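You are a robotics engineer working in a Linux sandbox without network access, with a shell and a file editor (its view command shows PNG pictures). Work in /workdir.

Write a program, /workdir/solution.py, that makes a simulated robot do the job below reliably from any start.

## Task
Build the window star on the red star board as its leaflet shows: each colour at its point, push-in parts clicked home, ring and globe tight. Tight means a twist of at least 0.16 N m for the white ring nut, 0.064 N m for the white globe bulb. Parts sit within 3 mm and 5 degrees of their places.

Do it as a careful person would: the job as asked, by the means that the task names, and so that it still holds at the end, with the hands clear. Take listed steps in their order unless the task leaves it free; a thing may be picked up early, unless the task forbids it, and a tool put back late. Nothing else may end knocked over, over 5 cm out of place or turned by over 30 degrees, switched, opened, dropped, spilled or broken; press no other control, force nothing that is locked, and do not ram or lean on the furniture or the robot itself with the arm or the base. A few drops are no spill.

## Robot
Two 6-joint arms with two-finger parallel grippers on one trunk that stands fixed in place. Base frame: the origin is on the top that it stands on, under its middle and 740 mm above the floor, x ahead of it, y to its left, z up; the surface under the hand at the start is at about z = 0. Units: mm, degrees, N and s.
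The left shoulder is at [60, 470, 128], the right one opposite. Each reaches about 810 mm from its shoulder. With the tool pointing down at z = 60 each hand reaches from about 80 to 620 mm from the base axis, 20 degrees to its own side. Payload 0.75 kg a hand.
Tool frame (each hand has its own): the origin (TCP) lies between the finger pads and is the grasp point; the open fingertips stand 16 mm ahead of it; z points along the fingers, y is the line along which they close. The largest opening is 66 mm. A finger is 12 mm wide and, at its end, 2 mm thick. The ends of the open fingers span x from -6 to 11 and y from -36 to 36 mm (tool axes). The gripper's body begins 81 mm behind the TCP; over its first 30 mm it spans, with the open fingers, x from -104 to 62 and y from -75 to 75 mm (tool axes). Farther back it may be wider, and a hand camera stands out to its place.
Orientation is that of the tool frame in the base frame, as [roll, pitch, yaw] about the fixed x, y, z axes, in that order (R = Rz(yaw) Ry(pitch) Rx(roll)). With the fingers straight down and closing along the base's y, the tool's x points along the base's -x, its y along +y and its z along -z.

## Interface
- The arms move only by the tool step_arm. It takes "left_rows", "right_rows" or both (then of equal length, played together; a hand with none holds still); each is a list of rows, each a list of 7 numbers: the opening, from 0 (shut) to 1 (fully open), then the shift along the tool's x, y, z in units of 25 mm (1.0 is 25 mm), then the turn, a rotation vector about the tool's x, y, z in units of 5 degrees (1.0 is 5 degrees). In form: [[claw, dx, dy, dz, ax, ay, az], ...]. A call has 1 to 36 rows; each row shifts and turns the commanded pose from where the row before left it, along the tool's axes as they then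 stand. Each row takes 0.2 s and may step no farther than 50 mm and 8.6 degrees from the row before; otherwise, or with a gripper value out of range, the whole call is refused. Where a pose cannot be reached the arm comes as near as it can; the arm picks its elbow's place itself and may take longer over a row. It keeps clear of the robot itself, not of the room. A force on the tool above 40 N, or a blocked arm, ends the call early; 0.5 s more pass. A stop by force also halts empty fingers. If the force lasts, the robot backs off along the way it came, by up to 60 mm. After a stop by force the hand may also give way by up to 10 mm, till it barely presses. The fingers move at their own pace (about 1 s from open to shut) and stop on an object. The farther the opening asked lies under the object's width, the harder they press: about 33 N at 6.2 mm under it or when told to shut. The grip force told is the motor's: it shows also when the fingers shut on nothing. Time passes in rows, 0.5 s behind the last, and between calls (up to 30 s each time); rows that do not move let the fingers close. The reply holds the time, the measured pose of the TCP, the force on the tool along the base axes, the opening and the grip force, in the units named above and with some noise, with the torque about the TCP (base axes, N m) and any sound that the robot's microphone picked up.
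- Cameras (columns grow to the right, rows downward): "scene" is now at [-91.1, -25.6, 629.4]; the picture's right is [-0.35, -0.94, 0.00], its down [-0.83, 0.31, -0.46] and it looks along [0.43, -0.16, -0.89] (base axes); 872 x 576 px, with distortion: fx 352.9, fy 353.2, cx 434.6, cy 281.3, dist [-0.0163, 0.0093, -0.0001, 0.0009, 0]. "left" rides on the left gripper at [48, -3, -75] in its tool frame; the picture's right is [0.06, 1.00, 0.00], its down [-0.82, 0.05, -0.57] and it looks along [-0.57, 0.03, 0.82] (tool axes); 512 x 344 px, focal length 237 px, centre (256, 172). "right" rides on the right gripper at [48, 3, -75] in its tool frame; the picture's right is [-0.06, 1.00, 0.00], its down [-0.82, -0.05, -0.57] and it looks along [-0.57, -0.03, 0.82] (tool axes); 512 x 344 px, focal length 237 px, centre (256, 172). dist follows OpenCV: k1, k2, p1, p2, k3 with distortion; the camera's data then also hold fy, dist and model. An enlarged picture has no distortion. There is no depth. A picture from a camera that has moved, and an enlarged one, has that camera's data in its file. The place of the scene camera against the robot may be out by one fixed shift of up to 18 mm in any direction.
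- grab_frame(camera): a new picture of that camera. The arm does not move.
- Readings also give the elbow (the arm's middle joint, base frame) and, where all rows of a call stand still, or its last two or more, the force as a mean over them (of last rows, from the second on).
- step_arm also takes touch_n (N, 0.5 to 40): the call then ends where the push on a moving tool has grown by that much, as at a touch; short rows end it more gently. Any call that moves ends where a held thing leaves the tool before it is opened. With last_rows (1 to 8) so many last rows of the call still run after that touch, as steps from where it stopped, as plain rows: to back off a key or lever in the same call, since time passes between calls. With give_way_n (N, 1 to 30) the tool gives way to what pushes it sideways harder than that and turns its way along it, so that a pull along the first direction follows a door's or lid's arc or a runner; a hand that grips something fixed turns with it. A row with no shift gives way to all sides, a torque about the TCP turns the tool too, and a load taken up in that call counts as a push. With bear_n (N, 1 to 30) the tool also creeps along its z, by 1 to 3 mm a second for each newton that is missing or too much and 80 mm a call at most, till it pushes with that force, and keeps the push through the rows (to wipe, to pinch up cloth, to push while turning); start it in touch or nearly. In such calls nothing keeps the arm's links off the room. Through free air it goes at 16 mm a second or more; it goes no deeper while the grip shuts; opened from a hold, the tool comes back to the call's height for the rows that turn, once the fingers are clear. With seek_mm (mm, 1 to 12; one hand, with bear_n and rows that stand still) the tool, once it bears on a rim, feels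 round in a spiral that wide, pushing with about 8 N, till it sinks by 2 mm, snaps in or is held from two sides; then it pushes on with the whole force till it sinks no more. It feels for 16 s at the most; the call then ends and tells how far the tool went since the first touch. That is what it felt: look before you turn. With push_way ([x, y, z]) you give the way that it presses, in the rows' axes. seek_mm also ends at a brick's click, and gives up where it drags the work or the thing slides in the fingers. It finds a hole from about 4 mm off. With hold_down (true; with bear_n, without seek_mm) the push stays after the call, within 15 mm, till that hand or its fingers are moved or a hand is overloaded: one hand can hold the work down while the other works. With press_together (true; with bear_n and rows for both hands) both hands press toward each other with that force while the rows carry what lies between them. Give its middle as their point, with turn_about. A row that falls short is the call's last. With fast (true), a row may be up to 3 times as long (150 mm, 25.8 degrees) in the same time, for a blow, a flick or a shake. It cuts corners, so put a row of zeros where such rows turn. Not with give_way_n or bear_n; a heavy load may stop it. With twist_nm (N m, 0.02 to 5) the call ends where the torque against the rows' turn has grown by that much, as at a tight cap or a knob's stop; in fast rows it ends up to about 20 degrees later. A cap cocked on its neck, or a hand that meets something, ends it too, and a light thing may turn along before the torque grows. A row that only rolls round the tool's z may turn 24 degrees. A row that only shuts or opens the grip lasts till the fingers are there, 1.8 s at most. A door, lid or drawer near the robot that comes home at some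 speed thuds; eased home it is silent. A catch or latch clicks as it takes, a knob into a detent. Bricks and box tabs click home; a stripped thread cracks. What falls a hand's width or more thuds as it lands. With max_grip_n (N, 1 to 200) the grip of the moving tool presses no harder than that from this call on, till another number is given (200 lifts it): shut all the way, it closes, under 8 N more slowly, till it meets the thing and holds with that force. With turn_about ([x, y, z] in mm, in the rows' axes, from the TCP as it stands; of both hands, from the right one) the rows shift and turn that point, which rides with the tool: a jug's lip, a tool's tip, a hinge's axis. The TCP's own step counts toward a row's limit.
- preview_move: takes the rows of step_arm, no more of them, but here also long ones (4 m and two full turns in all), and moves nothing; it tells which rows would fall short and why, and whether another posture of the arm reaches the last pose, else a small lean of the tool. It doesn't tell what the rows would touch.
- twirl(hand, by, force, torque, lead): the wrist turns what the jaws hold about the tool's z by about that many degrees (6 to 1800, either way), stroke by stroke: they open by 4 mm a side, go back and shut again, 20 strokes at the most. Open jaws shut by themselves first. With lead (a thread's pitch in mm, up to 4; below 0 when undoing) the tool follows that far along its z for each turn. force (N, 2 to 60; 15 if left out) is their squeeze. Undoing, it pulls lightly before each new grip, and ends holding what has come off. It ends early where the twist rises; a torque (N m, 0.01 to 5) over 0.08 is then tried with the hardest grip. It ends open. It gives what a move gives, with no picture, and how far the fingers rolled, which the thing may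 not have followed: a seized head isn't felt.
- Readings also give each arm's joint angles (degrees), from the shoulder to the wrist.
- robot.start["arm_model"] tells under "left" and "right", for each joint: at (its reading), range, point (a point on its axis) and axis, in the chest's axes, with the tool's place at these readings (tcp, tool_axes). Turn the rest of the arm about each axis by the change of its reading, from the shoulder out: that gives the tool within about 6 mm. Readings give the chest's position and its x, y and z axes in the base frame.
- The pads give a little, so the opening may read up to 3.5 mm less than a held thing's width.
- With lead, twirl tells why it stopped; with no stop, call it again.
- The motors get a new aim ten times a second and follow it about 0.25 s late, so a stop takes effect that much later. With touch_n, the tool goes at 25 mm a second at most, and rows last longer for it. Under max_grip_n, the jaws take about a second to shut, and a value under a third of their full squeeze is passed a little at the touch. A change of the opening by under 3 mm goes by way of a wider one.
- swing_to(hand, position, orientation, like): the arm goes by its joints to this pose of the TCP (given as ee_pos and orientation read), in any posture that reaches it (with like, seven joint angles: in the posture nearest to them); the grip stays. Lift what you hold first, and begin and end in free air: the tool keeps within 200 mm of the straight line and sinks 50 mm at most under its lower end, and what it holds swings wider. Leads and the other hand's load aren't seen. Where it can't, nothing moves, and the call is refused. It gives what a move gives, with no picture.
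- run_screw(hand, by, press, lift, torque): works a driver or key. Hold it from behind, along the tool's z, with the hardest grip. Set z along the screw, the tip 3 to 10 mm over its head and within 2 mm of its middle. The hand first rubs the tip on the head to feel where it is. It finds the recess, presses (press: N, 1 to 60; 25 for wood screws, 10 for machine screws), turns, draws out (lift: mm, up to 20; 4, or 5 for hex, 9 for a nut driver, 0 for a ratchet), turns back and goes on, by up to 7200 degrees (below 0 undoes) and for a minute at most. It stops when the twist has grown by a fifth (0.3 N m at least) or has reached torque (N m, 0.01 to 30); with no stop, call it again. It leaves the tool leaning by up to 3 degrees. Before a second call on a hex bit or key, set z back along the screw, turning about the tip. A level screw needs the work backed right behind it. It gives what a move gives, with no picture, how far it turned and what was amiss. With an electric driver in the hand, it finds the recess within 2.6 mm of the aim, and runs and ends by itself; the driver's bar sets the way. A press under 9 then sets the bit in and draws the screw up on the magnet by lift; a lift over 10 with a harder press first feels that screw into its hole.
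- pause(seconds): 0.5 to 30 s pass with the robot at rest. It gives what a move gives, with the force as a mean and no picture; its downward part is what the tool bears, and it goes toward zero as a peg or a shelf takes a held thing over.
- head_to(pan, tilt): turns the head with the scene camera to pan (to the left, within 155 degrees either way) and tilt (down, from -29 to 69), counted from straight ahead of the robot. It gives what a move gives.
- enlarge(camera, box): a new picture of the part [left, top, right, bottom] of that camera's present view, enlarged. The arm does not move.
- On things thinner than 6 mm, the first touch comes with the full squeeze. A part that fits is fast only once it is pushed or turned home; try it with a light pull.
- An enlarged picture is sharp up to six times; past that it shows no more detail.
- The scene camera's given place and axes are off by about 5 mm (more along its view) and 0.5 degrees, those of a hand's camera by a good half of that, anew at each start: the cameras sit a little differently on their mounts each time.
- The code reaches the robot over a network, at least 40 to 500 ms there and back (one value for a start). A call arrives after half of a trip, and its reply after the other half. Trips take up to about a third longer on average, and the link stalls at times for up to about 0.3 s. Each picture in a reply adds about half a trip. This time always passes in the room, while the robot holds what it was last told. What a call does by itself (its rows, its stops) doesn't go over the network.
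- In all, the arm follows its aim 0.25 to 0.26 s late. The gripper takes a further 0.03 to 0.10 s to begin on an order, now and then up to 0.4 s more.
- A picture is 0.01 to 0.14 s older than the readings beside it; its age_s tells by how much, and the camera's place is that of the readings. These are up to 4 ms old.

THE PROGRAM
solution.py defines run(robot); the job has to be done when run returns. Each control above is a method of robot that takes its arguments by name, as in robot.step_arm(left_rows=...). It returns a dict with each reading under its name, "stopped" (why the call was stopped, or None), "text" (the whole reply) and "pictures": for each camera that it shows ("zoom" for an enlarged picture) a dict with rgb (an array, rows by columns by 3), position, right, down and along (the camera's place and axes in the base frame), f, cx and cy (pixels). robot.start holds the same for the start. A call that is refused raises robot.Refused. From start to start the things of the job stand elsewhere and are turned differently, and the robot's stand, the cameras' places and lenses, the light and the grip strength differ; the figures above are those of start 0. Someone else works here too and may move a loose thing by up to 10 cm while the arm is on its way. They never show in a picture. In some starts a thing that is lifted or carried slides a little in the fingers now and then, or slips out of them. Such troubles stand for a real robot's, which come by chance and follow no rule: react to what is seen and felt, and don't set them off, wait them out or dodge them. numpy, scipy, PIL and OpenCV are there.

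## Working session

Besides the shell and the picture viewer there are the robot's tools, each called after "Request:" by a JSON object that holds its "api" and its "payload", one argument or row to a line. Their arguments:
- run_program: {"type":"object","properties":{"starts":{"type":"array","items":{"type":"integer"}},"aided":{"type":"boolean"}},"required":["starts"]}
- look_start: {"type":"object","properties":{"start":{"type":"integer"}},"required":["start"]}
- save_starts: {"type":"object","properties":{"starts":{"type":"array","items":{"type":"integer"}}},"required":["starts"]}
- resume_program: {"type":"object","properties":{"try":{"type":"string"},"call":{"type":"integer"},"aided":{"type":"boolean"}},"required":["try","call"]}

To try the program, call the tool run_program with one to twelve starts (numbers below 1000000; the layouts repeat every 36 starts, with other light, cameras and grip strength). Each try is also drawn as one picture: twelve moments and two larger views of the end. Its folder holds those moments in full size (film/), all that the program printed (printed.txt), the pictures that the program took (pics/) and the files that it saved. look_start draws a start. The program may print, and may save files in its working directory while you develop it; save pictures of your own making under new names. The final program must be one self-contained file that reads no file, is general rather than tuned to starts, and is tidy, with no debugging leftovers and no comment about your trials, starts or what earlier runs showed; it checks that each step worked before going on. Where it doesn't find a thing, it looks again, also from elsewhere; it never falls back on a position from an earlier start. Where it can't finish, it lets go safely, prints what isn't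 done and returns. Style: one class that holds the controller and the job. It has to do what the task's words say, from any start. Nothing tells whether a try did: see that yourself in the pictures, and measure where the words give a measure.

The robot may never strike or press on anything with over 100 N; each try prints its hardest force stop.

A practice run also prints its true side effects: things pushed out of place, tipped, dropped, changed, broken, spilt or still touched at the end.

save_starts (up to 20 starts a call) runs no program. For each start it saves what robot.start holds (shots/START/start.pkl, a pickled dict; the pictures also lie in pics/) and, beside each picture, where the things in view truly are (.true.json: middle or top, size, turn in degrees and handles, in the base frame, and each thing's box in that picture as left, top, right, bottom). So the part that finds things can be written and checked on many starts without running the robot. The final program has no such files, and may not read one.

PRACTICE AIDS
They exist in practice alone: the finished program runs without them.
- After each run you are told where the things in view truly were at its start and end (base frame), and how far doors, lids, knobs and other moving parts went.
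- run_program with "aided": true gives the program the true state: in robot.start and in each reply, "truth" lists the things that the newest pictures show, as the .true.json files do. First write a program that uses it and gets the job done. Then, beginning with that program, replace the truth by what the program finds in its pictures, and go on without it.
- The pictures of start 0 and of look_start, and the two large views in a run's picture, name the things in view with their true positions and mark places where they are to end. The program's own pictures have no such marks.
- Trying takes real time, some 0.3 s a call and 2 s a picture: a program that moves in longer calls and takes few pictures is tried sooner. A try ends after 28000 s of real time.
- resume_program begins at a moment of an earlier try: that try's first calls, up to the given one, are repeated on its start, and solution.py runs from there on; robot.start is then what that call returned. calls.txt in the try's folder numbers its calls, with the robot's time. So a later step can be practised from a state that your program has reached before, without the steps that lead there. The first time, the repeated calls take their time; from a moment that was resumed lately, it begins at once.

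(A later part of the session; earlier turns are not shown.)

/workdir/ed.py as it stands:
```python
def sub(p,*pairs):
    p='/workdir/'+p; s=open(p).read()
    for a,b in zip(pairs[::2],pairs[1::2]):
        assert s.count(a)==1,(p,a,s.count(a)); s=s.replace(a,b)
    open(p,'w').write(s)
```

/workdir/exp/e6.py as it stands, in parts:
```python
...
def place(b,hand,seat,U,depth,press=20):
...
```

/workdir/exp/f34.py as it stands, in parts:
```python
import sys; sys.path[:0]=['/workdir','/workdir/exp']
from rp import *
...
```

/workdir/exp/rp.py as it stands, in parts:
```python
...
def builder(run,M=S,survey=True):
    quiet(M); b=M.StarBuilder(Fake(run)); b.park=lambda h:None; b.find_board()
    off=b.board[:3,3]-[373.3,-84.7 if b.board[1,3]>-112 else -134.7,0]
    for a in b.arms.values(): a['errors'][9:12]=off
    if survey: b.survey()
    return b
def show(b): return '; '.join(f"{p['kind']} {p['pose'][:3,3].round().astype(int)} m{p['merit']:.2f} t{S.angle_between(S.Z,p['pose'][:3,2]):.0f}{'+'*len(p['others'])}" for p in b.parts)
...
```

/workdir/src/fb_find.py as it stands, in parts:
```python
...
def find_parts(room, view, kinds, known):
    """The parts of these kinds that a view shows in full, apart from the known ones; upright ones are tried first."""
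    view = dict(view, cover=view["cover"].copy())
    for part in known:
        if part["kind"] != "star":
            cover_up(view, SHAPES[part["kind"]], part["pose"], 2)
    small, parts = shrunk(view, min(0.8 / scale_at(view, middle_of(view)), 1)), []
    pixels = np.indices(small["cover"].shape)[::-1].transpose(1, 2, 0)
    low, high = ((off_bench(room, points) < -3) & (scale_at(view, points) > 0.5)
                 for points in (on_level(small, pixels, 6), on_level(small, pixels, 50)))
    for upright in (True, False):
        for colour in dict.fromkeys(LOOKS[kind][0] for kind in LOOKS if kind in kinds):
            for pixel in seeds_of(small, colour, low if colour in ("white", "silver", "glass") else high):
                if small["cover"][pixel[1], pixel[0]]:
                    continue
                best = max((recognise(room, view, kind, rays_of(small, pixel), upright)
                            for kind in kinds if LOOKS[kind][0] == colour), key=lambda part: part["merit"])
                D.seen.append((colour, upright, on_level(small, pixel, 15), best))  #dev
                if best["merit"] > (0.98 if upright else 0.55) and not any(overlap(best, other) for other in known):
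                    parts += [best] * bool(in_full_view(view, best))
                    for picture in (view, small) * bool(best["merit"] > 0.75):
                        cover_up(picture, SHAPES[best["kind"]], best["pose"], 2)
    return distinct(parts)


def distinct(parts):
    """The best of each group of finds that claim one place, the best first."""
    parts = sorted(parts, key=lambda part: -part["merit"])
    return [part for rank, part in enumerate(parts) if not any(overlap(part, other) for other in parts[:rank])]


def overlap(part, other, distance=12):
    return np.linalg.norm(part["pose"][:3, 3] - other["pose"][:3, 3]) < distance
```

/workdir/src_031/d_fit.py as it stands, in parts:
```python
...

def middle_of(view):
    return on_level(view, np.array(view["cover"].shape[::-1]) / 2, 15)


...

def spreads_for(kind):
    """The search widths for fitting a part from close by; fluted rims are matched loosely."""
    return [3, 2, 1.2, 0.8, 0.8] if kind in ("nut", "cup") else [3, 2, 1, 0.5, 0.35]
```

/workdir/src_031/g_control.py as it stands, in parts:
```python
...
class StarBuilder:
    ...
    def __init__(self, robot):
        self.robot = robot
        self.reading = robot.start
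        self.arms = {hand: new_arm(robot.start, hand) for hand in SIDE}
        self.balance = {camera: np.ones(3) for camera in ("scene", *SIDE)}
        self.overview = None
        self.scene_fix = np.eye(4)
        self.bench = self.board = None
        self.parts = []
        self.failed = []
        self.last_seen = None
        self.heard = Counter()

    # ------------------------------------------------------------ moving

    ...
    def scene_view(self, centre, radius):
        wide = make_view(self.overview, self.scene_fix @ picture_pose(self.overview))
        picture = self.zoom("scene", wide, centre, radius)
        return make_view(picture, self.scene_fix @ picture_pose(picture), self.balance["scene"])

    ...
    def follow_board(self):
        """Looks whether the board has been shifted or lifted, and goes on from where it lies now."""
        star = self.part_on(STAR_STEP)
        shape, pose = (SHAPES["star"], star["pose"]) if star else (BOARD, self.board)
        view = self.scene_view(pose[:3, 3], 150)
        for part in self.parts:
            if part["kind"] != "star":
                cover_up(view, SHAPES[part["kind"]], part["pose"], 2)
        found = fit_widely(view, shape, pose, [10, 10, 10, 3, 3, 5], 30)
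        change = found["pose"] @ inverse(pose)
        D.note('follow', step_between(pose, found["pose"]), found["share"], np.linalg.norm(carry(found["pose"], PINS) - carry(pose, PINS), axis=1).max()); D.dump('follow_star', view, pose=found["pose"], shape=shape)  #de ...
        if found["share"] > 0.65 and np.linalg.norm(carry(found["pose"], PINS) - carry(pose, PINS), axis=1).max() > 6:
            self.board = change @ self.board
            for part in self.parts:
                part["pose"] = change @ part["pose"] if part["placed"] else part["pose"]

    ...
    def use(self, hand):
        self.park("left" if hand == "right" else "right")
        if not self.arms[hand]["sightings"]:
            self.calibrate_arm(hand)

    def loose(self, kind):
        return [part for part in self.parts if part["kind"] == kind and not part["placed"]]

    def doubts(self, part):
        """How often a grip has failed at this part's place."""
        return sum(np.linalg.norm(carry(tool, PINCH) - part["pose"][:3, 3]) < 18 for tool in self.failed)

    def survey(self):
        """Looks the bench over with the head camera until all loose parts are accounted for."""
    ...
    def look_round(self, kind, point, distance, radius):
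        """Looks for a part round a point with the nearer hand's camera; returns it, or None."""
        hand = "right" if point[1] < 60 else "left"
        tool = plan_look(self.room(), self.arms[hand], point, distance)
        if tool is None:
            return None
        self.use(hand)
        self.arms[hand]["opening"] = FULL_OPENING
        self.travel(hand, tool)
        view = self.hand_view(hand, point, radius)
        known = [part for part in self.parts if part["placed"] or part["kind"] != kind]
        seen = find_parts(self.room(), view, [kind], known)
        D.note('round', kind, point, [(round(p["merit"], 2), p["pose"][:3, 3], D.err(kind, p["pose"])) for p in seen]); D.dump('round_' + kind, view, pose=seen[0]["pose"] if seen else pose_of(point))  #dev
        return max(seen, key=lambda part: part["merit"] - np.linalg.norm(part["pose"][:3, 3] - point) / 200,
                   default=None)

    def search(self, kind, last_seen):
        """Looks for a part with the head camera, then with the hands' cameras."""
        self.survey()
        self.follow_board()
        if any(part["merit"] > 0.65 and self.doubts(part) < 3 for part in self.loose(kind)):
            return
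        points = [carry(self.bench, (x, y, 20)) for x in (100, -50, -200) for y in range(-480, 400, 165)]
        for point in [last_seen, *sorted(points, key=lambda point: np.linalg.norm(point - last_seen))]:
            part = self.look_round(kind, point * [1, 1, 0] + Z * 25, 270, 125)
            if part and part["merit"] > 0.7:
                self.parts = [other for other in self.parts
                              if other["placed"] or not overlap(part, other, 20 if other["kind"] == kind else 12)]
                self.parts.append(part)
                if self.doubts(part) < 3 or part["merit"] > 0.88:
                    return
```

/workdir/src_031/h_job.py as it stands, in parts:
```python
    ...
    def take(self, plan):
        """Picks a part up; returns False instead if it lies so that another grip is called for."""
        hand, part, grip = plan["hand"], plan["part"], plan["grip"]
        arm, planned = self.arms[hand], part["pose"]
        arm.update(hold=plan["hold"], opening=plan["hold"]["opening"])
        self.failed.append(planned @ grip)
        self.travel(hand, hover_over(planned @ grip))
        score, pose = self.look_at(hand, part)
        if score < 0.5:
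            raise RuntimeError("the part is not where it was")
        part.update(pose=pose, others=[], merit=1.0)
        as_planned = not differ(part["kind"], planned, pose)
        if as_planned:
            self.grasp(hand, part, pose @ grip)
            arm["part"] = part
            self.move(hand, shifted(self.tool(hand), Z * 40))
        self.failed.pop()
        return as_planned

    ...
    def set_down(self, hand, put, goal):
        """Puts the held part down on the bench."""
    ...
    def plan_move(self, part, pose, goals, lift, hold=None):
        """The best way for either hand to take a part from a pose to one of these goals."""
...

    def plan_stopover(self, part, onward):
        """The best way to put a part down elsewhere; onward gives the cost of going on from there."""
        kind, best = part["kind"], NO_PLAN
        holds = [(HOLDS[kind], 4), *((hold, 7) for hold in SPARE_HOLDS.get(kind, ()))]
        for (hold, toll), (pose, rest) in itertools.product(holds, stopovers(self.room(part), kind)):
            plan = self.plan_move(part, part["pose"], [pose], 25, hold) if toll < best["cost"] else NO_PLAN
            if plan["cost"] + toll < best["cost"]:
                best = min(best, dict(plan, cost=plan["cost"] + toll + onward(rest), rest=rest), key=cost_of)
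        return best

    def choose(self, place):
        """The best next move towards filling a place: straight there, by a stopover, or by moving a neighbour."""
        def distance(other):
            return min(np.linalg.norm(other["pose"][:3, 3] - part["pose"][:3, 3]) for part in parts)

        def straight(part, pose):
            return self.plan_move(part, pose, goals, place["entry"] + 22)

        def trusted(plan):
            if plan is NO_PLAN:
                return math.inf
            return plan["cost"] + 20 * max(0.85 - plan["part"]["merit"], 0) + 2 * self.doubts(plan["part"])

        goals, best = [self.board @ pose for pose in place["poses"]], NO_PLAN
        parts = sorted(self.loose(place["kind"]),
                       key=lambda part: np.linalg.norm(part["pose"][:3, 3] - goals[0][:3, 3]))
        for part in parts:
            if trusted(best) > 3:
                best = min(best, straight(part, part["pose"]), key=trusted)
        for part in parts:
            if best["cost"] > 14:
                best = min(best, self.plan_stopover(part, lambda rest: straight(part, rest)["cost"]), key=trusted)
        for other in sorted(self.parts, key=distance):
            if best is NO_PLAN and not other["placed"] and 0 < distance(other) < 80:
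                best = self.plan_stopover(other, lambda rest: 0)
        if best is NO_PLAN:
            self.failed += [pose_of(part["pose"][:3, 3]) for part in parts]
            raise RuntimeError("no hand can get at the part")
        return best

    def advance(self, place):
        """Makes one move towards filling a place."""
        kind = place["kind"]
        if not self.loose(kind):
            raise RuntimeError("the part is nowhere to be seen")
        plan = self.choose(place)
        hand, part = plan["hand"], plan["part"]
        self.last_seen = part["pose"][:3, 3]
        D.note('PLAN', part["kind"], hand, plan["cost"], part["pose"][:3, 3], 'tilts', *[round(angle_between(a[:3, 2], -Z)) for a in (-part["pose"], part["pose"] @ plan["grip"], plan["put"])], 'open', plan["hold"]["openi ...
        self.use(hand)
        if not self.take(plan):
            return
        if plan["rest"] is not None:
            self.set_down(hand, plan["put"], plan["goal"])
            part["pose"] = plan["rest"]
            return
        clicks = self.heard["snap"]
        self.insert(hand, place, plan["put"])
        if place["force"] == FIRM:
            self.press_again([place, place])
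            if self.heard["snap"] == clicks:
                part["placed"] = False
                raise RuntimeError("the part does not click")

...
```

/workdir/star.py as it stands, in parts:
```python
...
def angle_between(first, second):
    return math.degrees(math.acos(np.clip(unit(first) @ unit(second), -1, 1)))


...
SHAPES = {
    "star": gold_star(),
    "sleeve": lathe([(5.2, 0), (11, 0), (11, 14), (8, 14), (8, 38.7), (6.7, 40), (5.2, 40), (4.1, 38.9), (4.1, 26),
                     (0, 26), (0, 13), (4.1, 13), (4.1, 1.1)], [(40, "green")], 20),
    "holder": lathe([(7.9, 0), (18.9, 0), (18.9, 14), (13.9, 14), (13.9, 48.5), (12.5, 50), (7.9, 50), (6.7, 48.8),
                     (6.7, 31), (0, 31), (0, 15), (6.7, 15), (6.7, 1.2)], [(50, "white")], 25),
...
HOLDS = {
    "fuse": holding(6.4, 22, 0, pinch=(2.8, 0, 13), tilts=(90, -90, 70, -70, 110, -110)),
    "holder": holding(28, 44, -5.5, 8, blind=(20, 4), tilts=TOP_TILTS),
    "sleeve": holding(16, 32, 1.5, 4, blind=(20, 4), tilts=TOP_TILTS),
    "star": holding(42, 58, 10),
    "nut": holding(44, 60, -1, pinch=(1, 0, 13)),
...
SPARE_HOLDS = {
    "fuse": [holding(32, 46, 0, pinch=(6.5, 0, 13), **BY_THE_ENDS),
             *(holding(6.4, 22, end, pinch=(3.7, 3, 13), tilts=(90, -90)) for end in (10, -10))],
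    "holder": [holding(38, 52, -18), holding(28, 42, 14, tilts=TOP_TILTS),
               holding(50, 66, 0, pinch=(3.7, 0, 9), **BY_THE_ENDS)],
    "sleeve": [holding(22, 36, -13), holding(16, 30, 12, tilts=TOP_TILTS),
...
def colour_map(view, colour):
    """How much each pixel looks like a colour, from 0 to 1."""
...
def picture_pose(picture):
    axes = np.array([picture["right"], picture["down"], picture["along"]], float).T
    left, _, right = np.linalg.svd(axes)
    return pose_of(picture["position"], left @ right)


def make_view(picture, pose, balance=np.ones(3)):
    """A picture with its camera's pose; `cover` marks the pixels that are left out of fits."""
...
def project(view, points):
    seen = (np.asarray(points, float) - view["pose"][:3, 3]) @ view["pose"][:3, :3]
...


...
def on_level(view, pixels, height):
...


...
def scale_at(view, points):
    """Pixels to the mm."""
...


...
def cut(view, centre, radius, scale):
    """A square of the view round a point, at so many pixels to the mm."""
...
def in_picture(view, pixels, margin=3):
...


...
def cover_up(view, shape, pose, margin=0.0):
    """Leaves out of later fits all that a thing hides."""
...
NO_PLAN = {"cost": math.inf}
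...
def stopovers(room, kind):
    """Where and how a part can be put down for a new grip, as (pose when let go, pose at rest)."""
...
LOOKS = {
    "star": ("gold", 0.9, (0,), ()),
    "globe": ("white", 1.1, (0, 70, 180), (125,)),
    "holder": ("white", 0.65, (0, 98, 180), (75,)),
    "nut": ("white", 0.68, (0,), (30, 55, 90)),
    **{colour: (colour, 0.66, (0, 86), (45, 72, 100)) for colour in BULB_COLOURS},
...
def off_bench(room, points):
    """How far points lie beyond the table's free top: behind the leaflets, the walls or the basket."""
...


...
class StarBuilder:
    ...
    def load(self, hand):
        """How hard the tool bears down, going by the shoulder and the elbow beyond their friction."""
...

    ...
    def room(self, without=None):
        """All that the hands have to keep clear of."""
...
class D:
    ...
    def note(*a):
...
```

View /workdir/tmp/a.png

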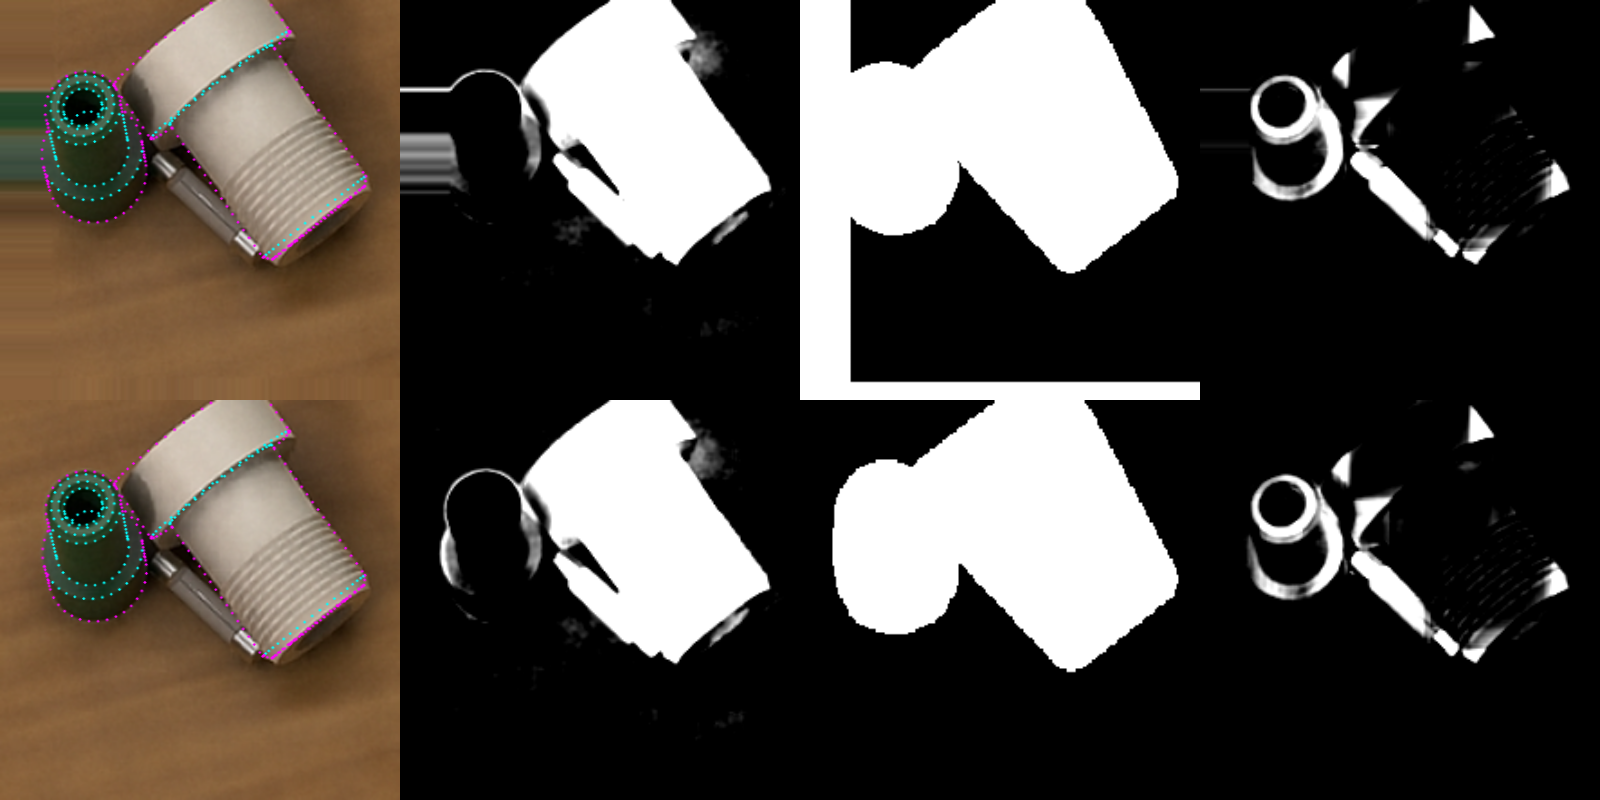

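```bash
cd /workdir && cat > exp/f35.py <<'E'
import sys; sys.path[:0]=['/workdir','/workdir/exp']
from rp import *
def trace(room,view,kind,part,known,margin,k):
    view=S.cut(view,part['pose'][:3,3],50,2)
    near=dict(view,cover=0*view['cover']); S.cover_up(near,S.SHAPES[part['kind']],part['pose'],8)
    for o in known:
        if o['kind']!='star': S.cover_up(view,S.SHAPES[o['kind']],o['pose'],margin)
    px=np.indices(view['cover'].shape)[::-1].transpose(1,2,0)
    m=S.colour_map(view,S.LOOKS[kind][0])*(near['cover']>view['cover'])*(S.off_bench(room,S.on_level(view,px,3))<-3)
    return cv2.morphologyEx(m,cv2.MORPH_OPEN,np.ones((k,k))).sum()/4
for r in sys.argv[1:]:
    b=builder(r); F=b.robot
    V=[S.make_view(p,b.scene_fix@S.picture_pose(p),b.balance['scene']) for p in (load(f.replace('.json','.png')) for n,j,f in F.Z if n<=F.hi)]
    for margin,k in((.5,3),(0,4)):
      out=[]
      for p in b.parts:
        if p['kind'] in('star','fuse'): continue
        c=p['pose'][:3,3]
        v=max(V,key=lambda v:S.scale_at(v,c)*S.in_picture(v,S.project(v,c),35*S.scale_at(v,c)))
        out.append((round(float(trace(b.room(),v,'fuse',p,b.parts,margin,k))),p['kind'],round(S.angle_between(S.Z,p['pose'][:3,2]))))
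      print(r,margin,k,sorted(out)[::-1][:6],flush=True)
E
python exp/f35.py 031.34 031.30 031.31 031.32 031.33 031.35 > tmp/o1 & python exp/f35.py 031.72 031.73 031.74 031.76 031.80 031.82 > tmp/o2; wait; cat tmp/o1 tmp/o2
```

```text
031.34 0.5 3 [(85, 'holder', 106), (27, 'sleeve', 0), (15, 'globe', 0), (14, 'yellow', 0), (13, 'blue', 0), (7, 'sleeve', 0)]
031.34 0 4 [(114, 'holder', 106), (33, 'sleeve', 0), (14, 'globe', 0), (6, 'blue', 0), (4, 'yellow', 0), (2, 'red', 0)]
031.30 0.5 3 [(37, 'sleeve', 0), (23, 'holder', 0), (22, 'globe', 0), (22, 'cup', 45), (13, 'cup', 0), (8, 'orange', 0)]
031.30 0 4 [(44, 'sleeve', 0), (21, 'holder', 0), (16, 'globe', 0), (14, 'cup', 45), (7, 'cup', 0), (3, 'cup', 0)]
031.31 0.5 3 [(59, 'orange', 0), (25, 'cup', 0), (11, 'globe', 0), (10, 'cup', 0), (9, 'red', 0), (8, 'cup', 0)]
031.31 0 4 [(52, 'orange', 0), (16, 'cup', 0), (11, 'globe', 0), (9, 'sleeve', 0), (7, 'red', 0), (4, 'cup', 0)]
031.32 0.5 3 [(68, 'cup', 18), (51, 'purple', 0), (40, 'sleeve', 0), (31, 'sleeve', 0), (31, 'blue', 0), (26, 'red', 0)]
031.32 0 4 [(87, 'cup', 18), (40, 'purple', 0), (39, 'sleeve', 0), (26, 'cup', 0), (23, 'blue', 0), (22, 'sleeve', 0)]
031.33 0.5 3 [(75, 'globe', 0), (58, 'red', 0), (26, 'sleeve', 0), (25, 'holder', 97), (12, 'blue', 0), (8, 'orange', 0)]
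031.33 0 4 [(62, 'globe', 0), (46, 'red', 0), (27, 'sleeve', 0), (5, 'blue', 0), (2, 'orange', 0), (2, 'holder', 97)]
031.35 0.5 3 [(120, 'holder', 0), (66, 'cup', 157), (39, 'sleeve', 0), (39, 'red', 0), (37, 'purple', 0), (23, 'cup', 0)]
031.35 0 4 [(78, 'holder', 0), (75, 'cup', 157), (36, 'purple', 0), (25, 'sleeve', 0), (18, 'red', 0), (17, 'cup', 0)]
031.72 0.5 3 [(48, 'cup', 0), (47, 'sleeve', 0), (31, 'purple', 0), (23, 'sleeve', 0), (23, 'nut', 0), (19, 'sleeve', 0)]
031.72 0 4 [(32, 'cup', 0), (28, 'purple', 0), (25, 'nut', 0), (22, 'sleeve', 0), (22, 'sleeve', 0), (13, 'sleeve', 0)]
031.73 0.5 3 [(86, 'globe', 0), (42, 'yellow', 0), (15, 'sleeve', 0), (10, 'holder', 0), (7, 'red', 0), (6, 'sleeve', 0)]
031.73 0 4 [(73, 'globe', 0), (36, 'yellow', 0), (12, 'holder', 0), (8, 'sleeve', 0), (8, 'sleeve', 0), (5, 'red', 0)]
031.74 0.5 3 [(158, 'holder', 0), (33, 'blue', 0), (32, 'sleeve', 0), (18, 'globe', 0), (10, 'sleeve', 0), (9, 'cup', 0)]
031.74 0 4 [(156, 'holder', 0), (31, 'sleeve', 0), (9, 'blue', 0), (3, 'yellow', 0), (2, 'red', 0), (1, 'sleeve', 0)]
031.76 0.5 3 [(124, 'globe', 0), (79, 'nut', 0), (44, 'red', 0), (32, 'yellow', 0), (26, 'orange', 0), (17, 'holder', 0)]
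031.76 0 4 [(121, 'globe', 0), (79, 'nut', 0), (23, 'orange', 0), (21, 'red', 0), (10, 'holder', 0), (6, 'yellow', 0)]
031.80 0.5 3 [(46, 'sleeve', 0), (36, 'purple', 0), (35, 'red', 0), (29, 'sleeve', 0), (17, 'sleeve', 0), (10, 'sleeve', 0)]
031.80 0 4 [(48, 'sleeve', 0), (25, 'purple', 0), (23, 'red', 0), (8, 'sleeve', 0), (6, 'sleeve', 0), (6, 'holder', 0)]
031.82 0.5 3 [(77, 'orange', 0), (33, 'purple', 74), (22, 'yellow', 0), (19, 'cup', 0), (15, 'sleeve', 0), (15, 'globe', 0)]
031.82 0 4 [(68, 'orange', 0), (28, 'cup', 0), (25, 'purple', 74), (21, 'yellow', 0), (12, 'globe', 0), (4, 'sleeve', 0)]
```

```bash
cd /workdir && python - <<'E'
from ed import sub
sub('src/fb_find.py','''def distinct(parts):''','''def stray_colour(room, view, colour, part, known):
    """The area, in square mm, of a colour that shows close round a part and belongs to none of the known ones."""
    view = cut(view, part["pose"][:3, 3], 50, 2)
    around = dict(view, cover=0 * view["cover"])
    cover_up(around, SHAPES[part["kind"]], part["pose"], 8)
    cover_parts(view, known, 0)
    open_ground = (around["cover"] > view["cover"]) & (off_bench(room, on_level(view, pixels_of(view), 3)) < -3)
    return cv2.morphologyEx(colour_map(view, colour) * open_ground, cv2.MORPH_OPEN, np.ones((4, 4))).sum() / 4


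def distinct(parts):''')
sub('src/fb_find.py','''    for part in known:
        if part["kind"] != "star":
            cover_up(view, SHAPES[part["kind"]], part["pose"], 2)
    small''','''    cover_parts(view, known, 2)
    small''')
sub('src/fb_find.py','''    pixels = np.indices(small["cover"].shape)[::-1].transpose(1, 2, 0)
    low, high = ((off_bench(room, points) < -3) & (scale_at(view, points) > 0.5)
                 for points in (on_level(small, pixels, 6), on_level(small, pixels, 50)))''','''    low, high = ((off_bench(room, points) < -3) & (scale_at(view, points) > 0.5)
                 for points in (on_level(small, pixels_of(small), height) for height in (6, 50)))''')
sub('src/d_fit.py','''def spreads_for(kind):''','''def cover_parts(view, parts, margin):
    """Covers up all these parts but the gold star, on which others may lie."""
    for part in parts:
        if part["kind"] != "star":
            cover_up(view, SHAPES[part["kind"]], part["pose"], margin)


def spreads_for(kind):''')
sub('src/d_fit.py','''def middle_of(view):''','''def pixels_of(view):
    return np.indices(view["cover"].shape)[::-1].transpose(1, 2, 0)


def middle_of(view):''')
sub('src/g_control.py','''        for part in self.parts:
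            if part["kind"] != "star":
                cover_up(view, SHAPES[part["kind"]], part["pose"], 2)
''','''        cover_parts(view, self.parts, 2)
''')
sub('src/g_control.py','''        self.last_seen = None
        self.heard''','''        self.last_seen = None
        self.lost = set()
        self.cleared = []
        self.heard''')
sub('src/g_control.py','''        """Looks for a part with the head camera, then with the hands' cameras."""
        self.survey()
        self.follow_board()
        if any(part["merit"] > 0.65 and self.doubts(part) < 3 for part in self.loose(kind)):
            return
''','''        """Looks for a part with the head camera, then with the hands' cameras.

        If these have looked for it in vain before, another part is first moved out of the way.
        """
        def in_sight():
            return any(part["merit"] > 0.65 and self.doubts(part) < 3 for part in self.loose(kind))

        self.survey()
        self.follow_board()
        if not in_sight() and kind in self.lost and len(self.cleared) < 6:
            self.uncover(kind)
            self.survey()
        if in_sight():
            return
        self.lost.add(kind)
''')
sub('src/h_job.py','''        part.update(pose=pose, others=[], merit=1.0)
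''','''        part.update(pose=pose, others=[], merit=1.0)
        self.lost.discard(part["kind"])
''')
sub('src/h_job.py','''    def plan_stopover(self, part, onward):
        """The best way to put a part down elsewhere; onward gives the cost of going on from there."""
        kind, best = part["kind"], NO_PLAN
        holds = [(HOLDS[kind], 4), *((hold, 7) for hold in SPARE_HOLDS.get(kind, ()))]
        for (hold, toll), (pose, rest) in itertools.product(holds, stopovers(self.room(part), kind)):
            plan = self.plan_move(part, part["pose"], [pose], 25, hold) if toll < best["cost"] else NO_PLAN
            if plan["cost"] + toll < best["cost"]:
                best = min(best, dict(plan, cost=plan["cost"] + toll + onward(rest), rest=rest), key=cost_of)
        return best
''','''    def plan_stopover(self, part, onward=None):
        """The best way to put a part down elsewhere.

        onward gives the cost of going on from there; without it, the part is to get out of the way.
        """
        kind, best = part["kind"], NO_PLAN
        holds = [(HOLDS[kind], 4), *((hold, 7) for hold in SPARE_HOLDS.get(kind, ()))]
        spots = stopovers(self.room(part if onward else None), kind)
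        for (hold, toll), (pose, rest) in itertools.product(holds, spots):
            plan = self.plan_move(part, part["pose"], [pose], 25, hold) if toll < best["cost"] else NO_PLAN
            if plan["cost"] + toll < best["cost"]:
                cost = plan["cost"] + toll + (onward(rest) if onward else 0)
                best = min(best, dict(plan, cost=cost, rest=rest), key=cost_of)
        return best
''')
sub('src/h_job.py',"best = self.plan_stopover(other, lambda rest: 0)","best = self.plan_stopover(other)")
sub('src/h_job.py','''    def advance(self, place):
        """Makes one move towards filling a place."""
        kind = place["kind"]
        if not self.loose(kind):
            raise RuntimeError("the part is nowhere to be seen")
        plan = self.choose(place)
        hand, part = plan["hand"], plan["part"]
        self.last_seen = part["pose"][:3, 3]
''','''    def relocate(self, plan):
        """Takes a part to a stopover; tells whether the planned grip would do."""
        if not self.take(plan):
            return False
        self.set_down(plan["hand"], plan["put"], plan["goal"])
        plan["part"]["pose"] = plan["rest"]
        return True

    def uncover(self, kind):
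        """Moves away the loose part that is likeliest to hide one of this kind."""
        def suspicion(part):
            view = self.scene_view(part["pose"][:3, 3], 70)
            stray = stray_colour(self.room(), view, LOOKS[kind][0], part, self.parts)
            D.note('  stray', part["kind"], part["pose"][:3, 3], stray)  #dev
            return (stray + 20) * SHAPES[part["kind"]]["radius"] * (2 - abs(part["pose"][2, 2]))

        suspects = [part for part in self.parts if not part["placed"] and part["kind"] not in (kind, "star")
                    and self.doubts(part) < 2 and not any(overlap(part, other, 30) for other in self.cleared)]
        for part, _ in itertools.product(sorted(suspects, key=suspicion, reverse=True), range(2)):
            plan = self.plan_stopover(part)
            if plan is not NO_PLAN and self.relocate(plan):
                self.cleared.append(part)
                return

    def advance(self, place):
        """Makes one move towards filling a place."""
        if not self.loose(place["kind"]):
            raise RuntimeError("the part is nowhere to be seen")
        plan = self.choose(place)
        hand, part = plan["hand"], plan["part"]
        self.last_seen = part["pose"][:3, 3]
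''')
s=open('src/h_job.py').read()
i=s.index("        D.note('PLAN'"); j=s.index('\n',i)+1; note=s[i:j]
s=s[:i]+s[j:]
s=s.replace('''        self.use(hand)
        if not self.take(plan):
            return
        if plan["rest"] is not None:
            self.set_down(hand, plan["put"], plan["goal"])
            part["pose"] = plan["rest"]
            return
''','''        if plan["rest"] is not None:
            self.relocate(plan)
            return
        if not self.take(plan):
            return
''')
s=s.replace('''        arm, planned = self.arms[hand], part["pose"]
''','''        arm, planned = self.arms[hand], part["pose"]
'''+note+'''        self.use(hand)
''')
open('src/h_job.py','w').write(s)
E
./mk.sh exp/none.py; diff -r src_031 src | head -220; cat exp/drop.py; cat exp/sumlog.py exp/lg.sh
```

```text
diff -r src_031/d_fit.py src/d_fit.py
36a37,40
> def pixels_of(view):
>     return np.indices(view["cover"].shape)[::-1].transpose(1, 2, 0)
> 
> 
223a228,234
> 
> 
> def cover_parts(view, parts, margin):
>     """Covers up all these parts but the gold star, on which others may lie."""
>     for part in parts:
>         if part["kind"] != "star":
>             cover_up(view, SHAPES[part["kind"]], part["pose"], margin)
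diff -r src_031/fb_find.py src/fb_find.py
28a29
>     wider_than_holes = np.linalg.norm(SHAPES[kind]["hull"][:, :2], axis=1) > 7
34c35,36
<         found.append((max(floating, -to_floor.min(), -to_blocks.min() - 4), shifted(pose, shift)))
---
>         cutting = -min(to_floor.min(), to_blocks[1:][wider_than_holes].min(initial=0) + 4)
>         found.append((max(floating, cutting), shifted(pose, shift)))
230,232c232
<     for part in known:
<         if part["kind"] != "star":
<             cover_up(view, SHAPES[part["kind"]], part["pose"], 2)
---
>     cover_parts(view, known, 2)
234d233
<     pixels = np.indices(small["cover"].shape)[::-1].transpose(1, 2, 0)
236c235
<                  for points in (on_level(small, pixels, 6), on_level(small, pixels, 50)))
---
>                  for points in (on_level(small, pixels_of(small), height) for height in (6, 50)))
249a249,258
> 
> 
> def stray_colour(room, view, colour, part, known):
>     """The area, in square mm, of a colour that shows close round a part and belongs to none of the known ones."""
>     view = cut(view, part["pose"][:3, 3], 50, 2)
>     around = dict(view, cover=0 * view["cover"])
>     cover_up(around, SHAPES[part["kind"]], part["pose"], 8)
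>     cover_parts(view, known, 0)
>     open_ground = (around["cover"] > view["cover"]) & (off_bench(room, on_level(view, pixels_of(view), 3)) < -3)
>     return cv2.morphologyEx(colour_map(view, colour) * open_ground, cv2.MORPH_OPEN, np.ones((4, 4))).sum() / 4
diff -r src_031/g_control.py src/g_control.py
20a21,22
>         self.lost = set()
>         self.cleared = []
262,264c264
<         for part in self.parts:
<             if part["kind"] != "star":
<                 cover_up(view, SHAPES[part["kind"]], part["pose"], 2)
---
>         cover_parts(view, self.parts, 2)
387c387,393
<         """Looks for a part with the head camera, then with the hands' cameras."""
---
>         """Looks for a part with the head camera, then with the hands' cameras.
> 
>         If these have looked for it in vain before, another part is first moved out of the way.
>         """
>         def in_sight():
>             return any(part["merit"] > 0.65 and self.doubts(part) < 3 for part in self.loose(kind))
> 
390c396,399
<         if any(part["merit"] > 0.65 and self.doubts(part) < 3 for part in self.loose(kind)):
---
>         if not in_sight() and kind in self.lost and len(self.cleared) < 6:
>             self.uncover(kind)
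>             self.survey()
>         if in_sight():
391a401
>         self.lost.add(kind)
diff -r src_031/h_job.py src/h_job.py
67a68,69
>         D.note('PLAN', part["kind"], hand, plan["cost"], part["pose"][:3, 3], 'tilts', *[round(angle_between(a[:3, 2], -Z)) for a in (-part["pose"], part["pose"] @ plan["grip"], plan["put"])], 'open', plan["hold"]["opening"], 'rest', None if plan["rest"] is None else plan["rest"][:3, 3], 'merit', part["merit"], len(part["others"]))  #dev
>         self.use(hand)
74a77
>         self.lost.discard(part["kind"])
297,298c300,304
<     def plan_stopover(self, part, onward):
<         """The best way to put a part down elsewhere; onward gives the cost of going on from there."""
---
>     def plan_stopover(self, part, onward=None):
>         """The best way to put a part down elsewhere.
> 
>         onward gives the cost of going on from there; without it, the part is to get out of the way.
>         """
301c307,308
<         for (hold, toll), (pose, rest) in itertools.product(holds, stopovers(self.room(part), kind)):
---
>         spots = stopovers(self.room(part if onward else None), kind)
>         for (hold, toll), (pose, rest) in itertools.product(holds, spots):
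304c311,312
<                 best = min(best, dict(plan, cost=plan["cost"] + toll + onward(rest), rest=rest), key=cost_of)
---
>                 cost = plan["cost"] + toll + (onward(rest) if onward else 0)
>                 best = min(best, dict(plan, cost=cost, rest=rest), key=cost_of)
331c339
<                 best = self.plan_stopover(other, lambda rest: 0)
---
>                 best = self.plan_stopover(other)
336a345,368
>     def relocate(self, plan):
>         """Takes a part to a stopover; tells whether the planned grip would do."""
>         if not self.take(plan):
>             return False
>         self.set_down(plan["hand"], plan["put"], plan["goal"])
>         plan["part"]["pose"] = plan["rest"]
>         return True
> 
>     def uncover(self, kind):
>         """Moves away the loose part that is likeliest to hide one of this kind."""
>         def suspicion(part):
>             view = self.scene_view(part["pose"][:3, 3], 70)
>             stray = stray_colour(self.room(), view, LOOKS[kind][0], part, self.parts)
>             D.note('  stray', part["kind"], part["pose"][:3, 3], stray)  #dev
>             return (stray + 20) * SHAPES[part["kind"]]["radius"] * (2 - abs(part["pose"][2, 2]))
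> 
>         suspects = [part for part in self.parts if not part["placed"] and part["kind"] not in (kind, "star")
>                     and self.doubts(part) < 2 and not any(overlap(part, other, 30) for other in self.cleared)]
>         for part, _ in itertools.product(sorted(suspects, key=suspicion, reverse=True), range(2)):
>             plan = self.plan_stopover(part)
>             if plan is not NO_PLAN and self.relocate(plan):
>                 self.cleared.append(part)
>                 return
> 
339,340c371
<         kind = place["kind"]
<         if not self.loose(kind):
---
>         if not self.loose(place["kind"]):
345,348d375
<         D.note('PLAN', part["kind"], hand, plan["cost"], part["pose"][:3, 3], 'tilts', *[round(angle_between(a[:3, 2], -Z)) for a in (-part["pose"], part["pose"] @ plan["grip"], plan["put"])], 'open', plan["hold"]["opening"], 'rest', None if plan["rest"] is None else plan["rest"][:3, 3], 'merit', part["merit"], len(part["others"]))  #dev
<         self.use(hand)
<         if not self.take(plan):
<             return
350,351c377,379
<             self.set_down(hand, plan["put"], plan["goal"])
<             part["pose"] = plan["rest"]
---
>             self.relocate(plan)
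>             return
>         if not self.take(plan):
class Dropper(StarBuilder):
    def swing(self,hand,stops):
        arm=self.arms[hand]; n=sum(p['placed'] for p in self.parts)
        if arm['part'] and n in self.drops:
            f=self.drops.pop(n); P=[self.joints(hand)]+list(stops)
            L=np.cumsum([0]+[np.abs(b-a)[:3].max()+1e-6 for a,b in zip(P,P[1:])]); t=f*L[-1]
            q=np.array([np.interp(t,L,[p[j] for p in P]) for j in range(6)])
            super().swing(hand,[p for p,l in zip(P[1:],L[1:]) if l<t]+[q])
            D.note('DROP',arm['part']['kind'],self.tool(hand)[:3,3])
            self.grip(hand,self.width(hand)+14); self.grip(hand,0); self.forget_aim(hand)
            raise Trouble('TEST: the held thing left the tool')
        super().swing(hand,stops)
def body(robot):
    b=Dropper(robot); rng=np.random.default_rng(int(abs(robot.start['right_ee_pos'][0]*10+robot.start['left_ee_pos'][1]*1000+robot.start['pictures']['scene']['rgb'].sum())))
    groups=[[0],[1],[2,3,4,5,6],[8],[9,10,11,12,13],[14,15,16,17,18],[19]]
    b.drops={int(rng.choice(groups[g])):rng.uniform(.1,1) for g in rng.choice(7,3,replace=False,p=np.array([1,1,2,1,2,2,1])/10)}
    D.max_troubles=16; D.max_clock=2300; D.note('DROPS',b.drops); b.build()
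def run(robot): dev_run(robot,body)
import sys,re
# usage: sumlog.py RUN starts...  -> only steps that were not clean
run=sys.argv[1]
for s in sys.argv[2:]:
    out=[]; cur=[]; 
    for l in open(f'/workdir/runs/{run}_start{s}/log.txt'):
        m=re.match(r'\[(\d+) (\d+)s\] +(.*)',l)
        if not m: cur.append(l.strip()[:20]); continue
        n,t,r=m.groups(); w=r.split()
        if w[0]=='PLAN': cur.append(f"@{n} {w[1]}({float(w[3]):.0f} t{'/'.join(re.search(r'tilts (\d+) (\d+) (\d+)',r).groups())}{'' if 'rest None' in r else ' >'})")
        elif w[0]=='PRESSED': cur.append(f"p{float(w[3]):.0f}{'!' if w[4]!='0' else ''}")
        elif w[0]=='TROUBLE': cur.append('T:'+('blocked' if 'blocked' in r else 'force' if 'limit' in r else ''.join(w[-3:]).replace(' ','')[:12] if 'left the tool' not in r else 'dropped'))
        elif w[0]=='AGAIN': cur.append('again:'+w[1])
        elif w[0]=='>' and 'heard' in r:
            h=re.search(r"'heard': '([^']*)'",r).group(1)
            if h!='snap' or (cur and cur[-1].startswith('again')): cur.append(f'<{h}@{n}>')
        elif w[0]=='STATE' and w[1]=='DONE':
            if len(cur)>2: out.append(' '.join(cur))
            cur=[]
        elif w[0]=='END': cur.append(f'END {t}s')
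    print(f'{s}:',' | '.join(out+[' '.join(cur)])[:1100])
#!/bin/bash
# lg.sh RUN from to [pattern-to-drop]
awk -v a=$2 -v b=$3 '{n=substr($1,2)+0; if(n>=a&&n<=b)print}' /workdir/runs/$1/log.txt | grep -vE "${4:-lower|STATE|SURVEY|fingers \[|sight}" | sed -E 's/ +/ /g' | cut -c1-${5:-150}
```

```bash
cd /workdir && python - <<'E'
import sys; sys.path[:0]=['/workdir','/workdir/exp']
from rp import *
b=builder('031.34'); print(show(b))
h=[p for p in b.parts if p['kind']=='holder'][0]
t=time.time(); pl=b.plan_stopover(h); print(time.time()-t,pl['cost'],pl['hand'],pl['rest'],pl['hold']['opening'], h['pose']@pl['grip'])
E
```

```text
yellow [ 442 -344   38] m1.36 t0; purple [ 328 -529   38] m1.33 t0+; blue [ 270 -516   38] m1.28 t0; orange [ 339 -272   38] m1.25 t0; star [332 231  11] m1.16 t0; sleeve [ 323 -494   31] m1.12 t0; cup [ 198 -276    7] m1.12 t0; sleeve [ 177 -335   20] m1.10 t0; nut [ 320 -419   17] m1.07 t0; red [ 183 -180   27] m1.07 t0; globe [ 385 -312   41] m1.07 t0; holder [160 -52  20] m1.03 t106; cup [ 216 -549    7] m1.03 t0; cup [ 418 -413   18] m1.01 t0; sleeve [ 450 -545   20] m1.01 t0; sleeve [165 -17  20] m1.01 t0; sleeve [ 397 -543   20] m1.00 t0+; cup [ 211 -396   13] m1.00 t25+; cup [ 392 -237   18] m0.92 t0+
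9.958353281021118 7.903021570907578 right [[  -0.     -1.      0.    167.96]
 [  -0.14    0.      0.99 -139.72]
 [  -0.99    0.     -0.14   17.19]
 [   0.      0.      0.      1.  ]] 44 [[  0.88   0.45   0.15 152.13]
 [  0.39  -0.87   0.3  -57.94]
 [  0.27  -0.2   -0.94  30.27]
 [  0.     0.     0.     1.  ]]
```

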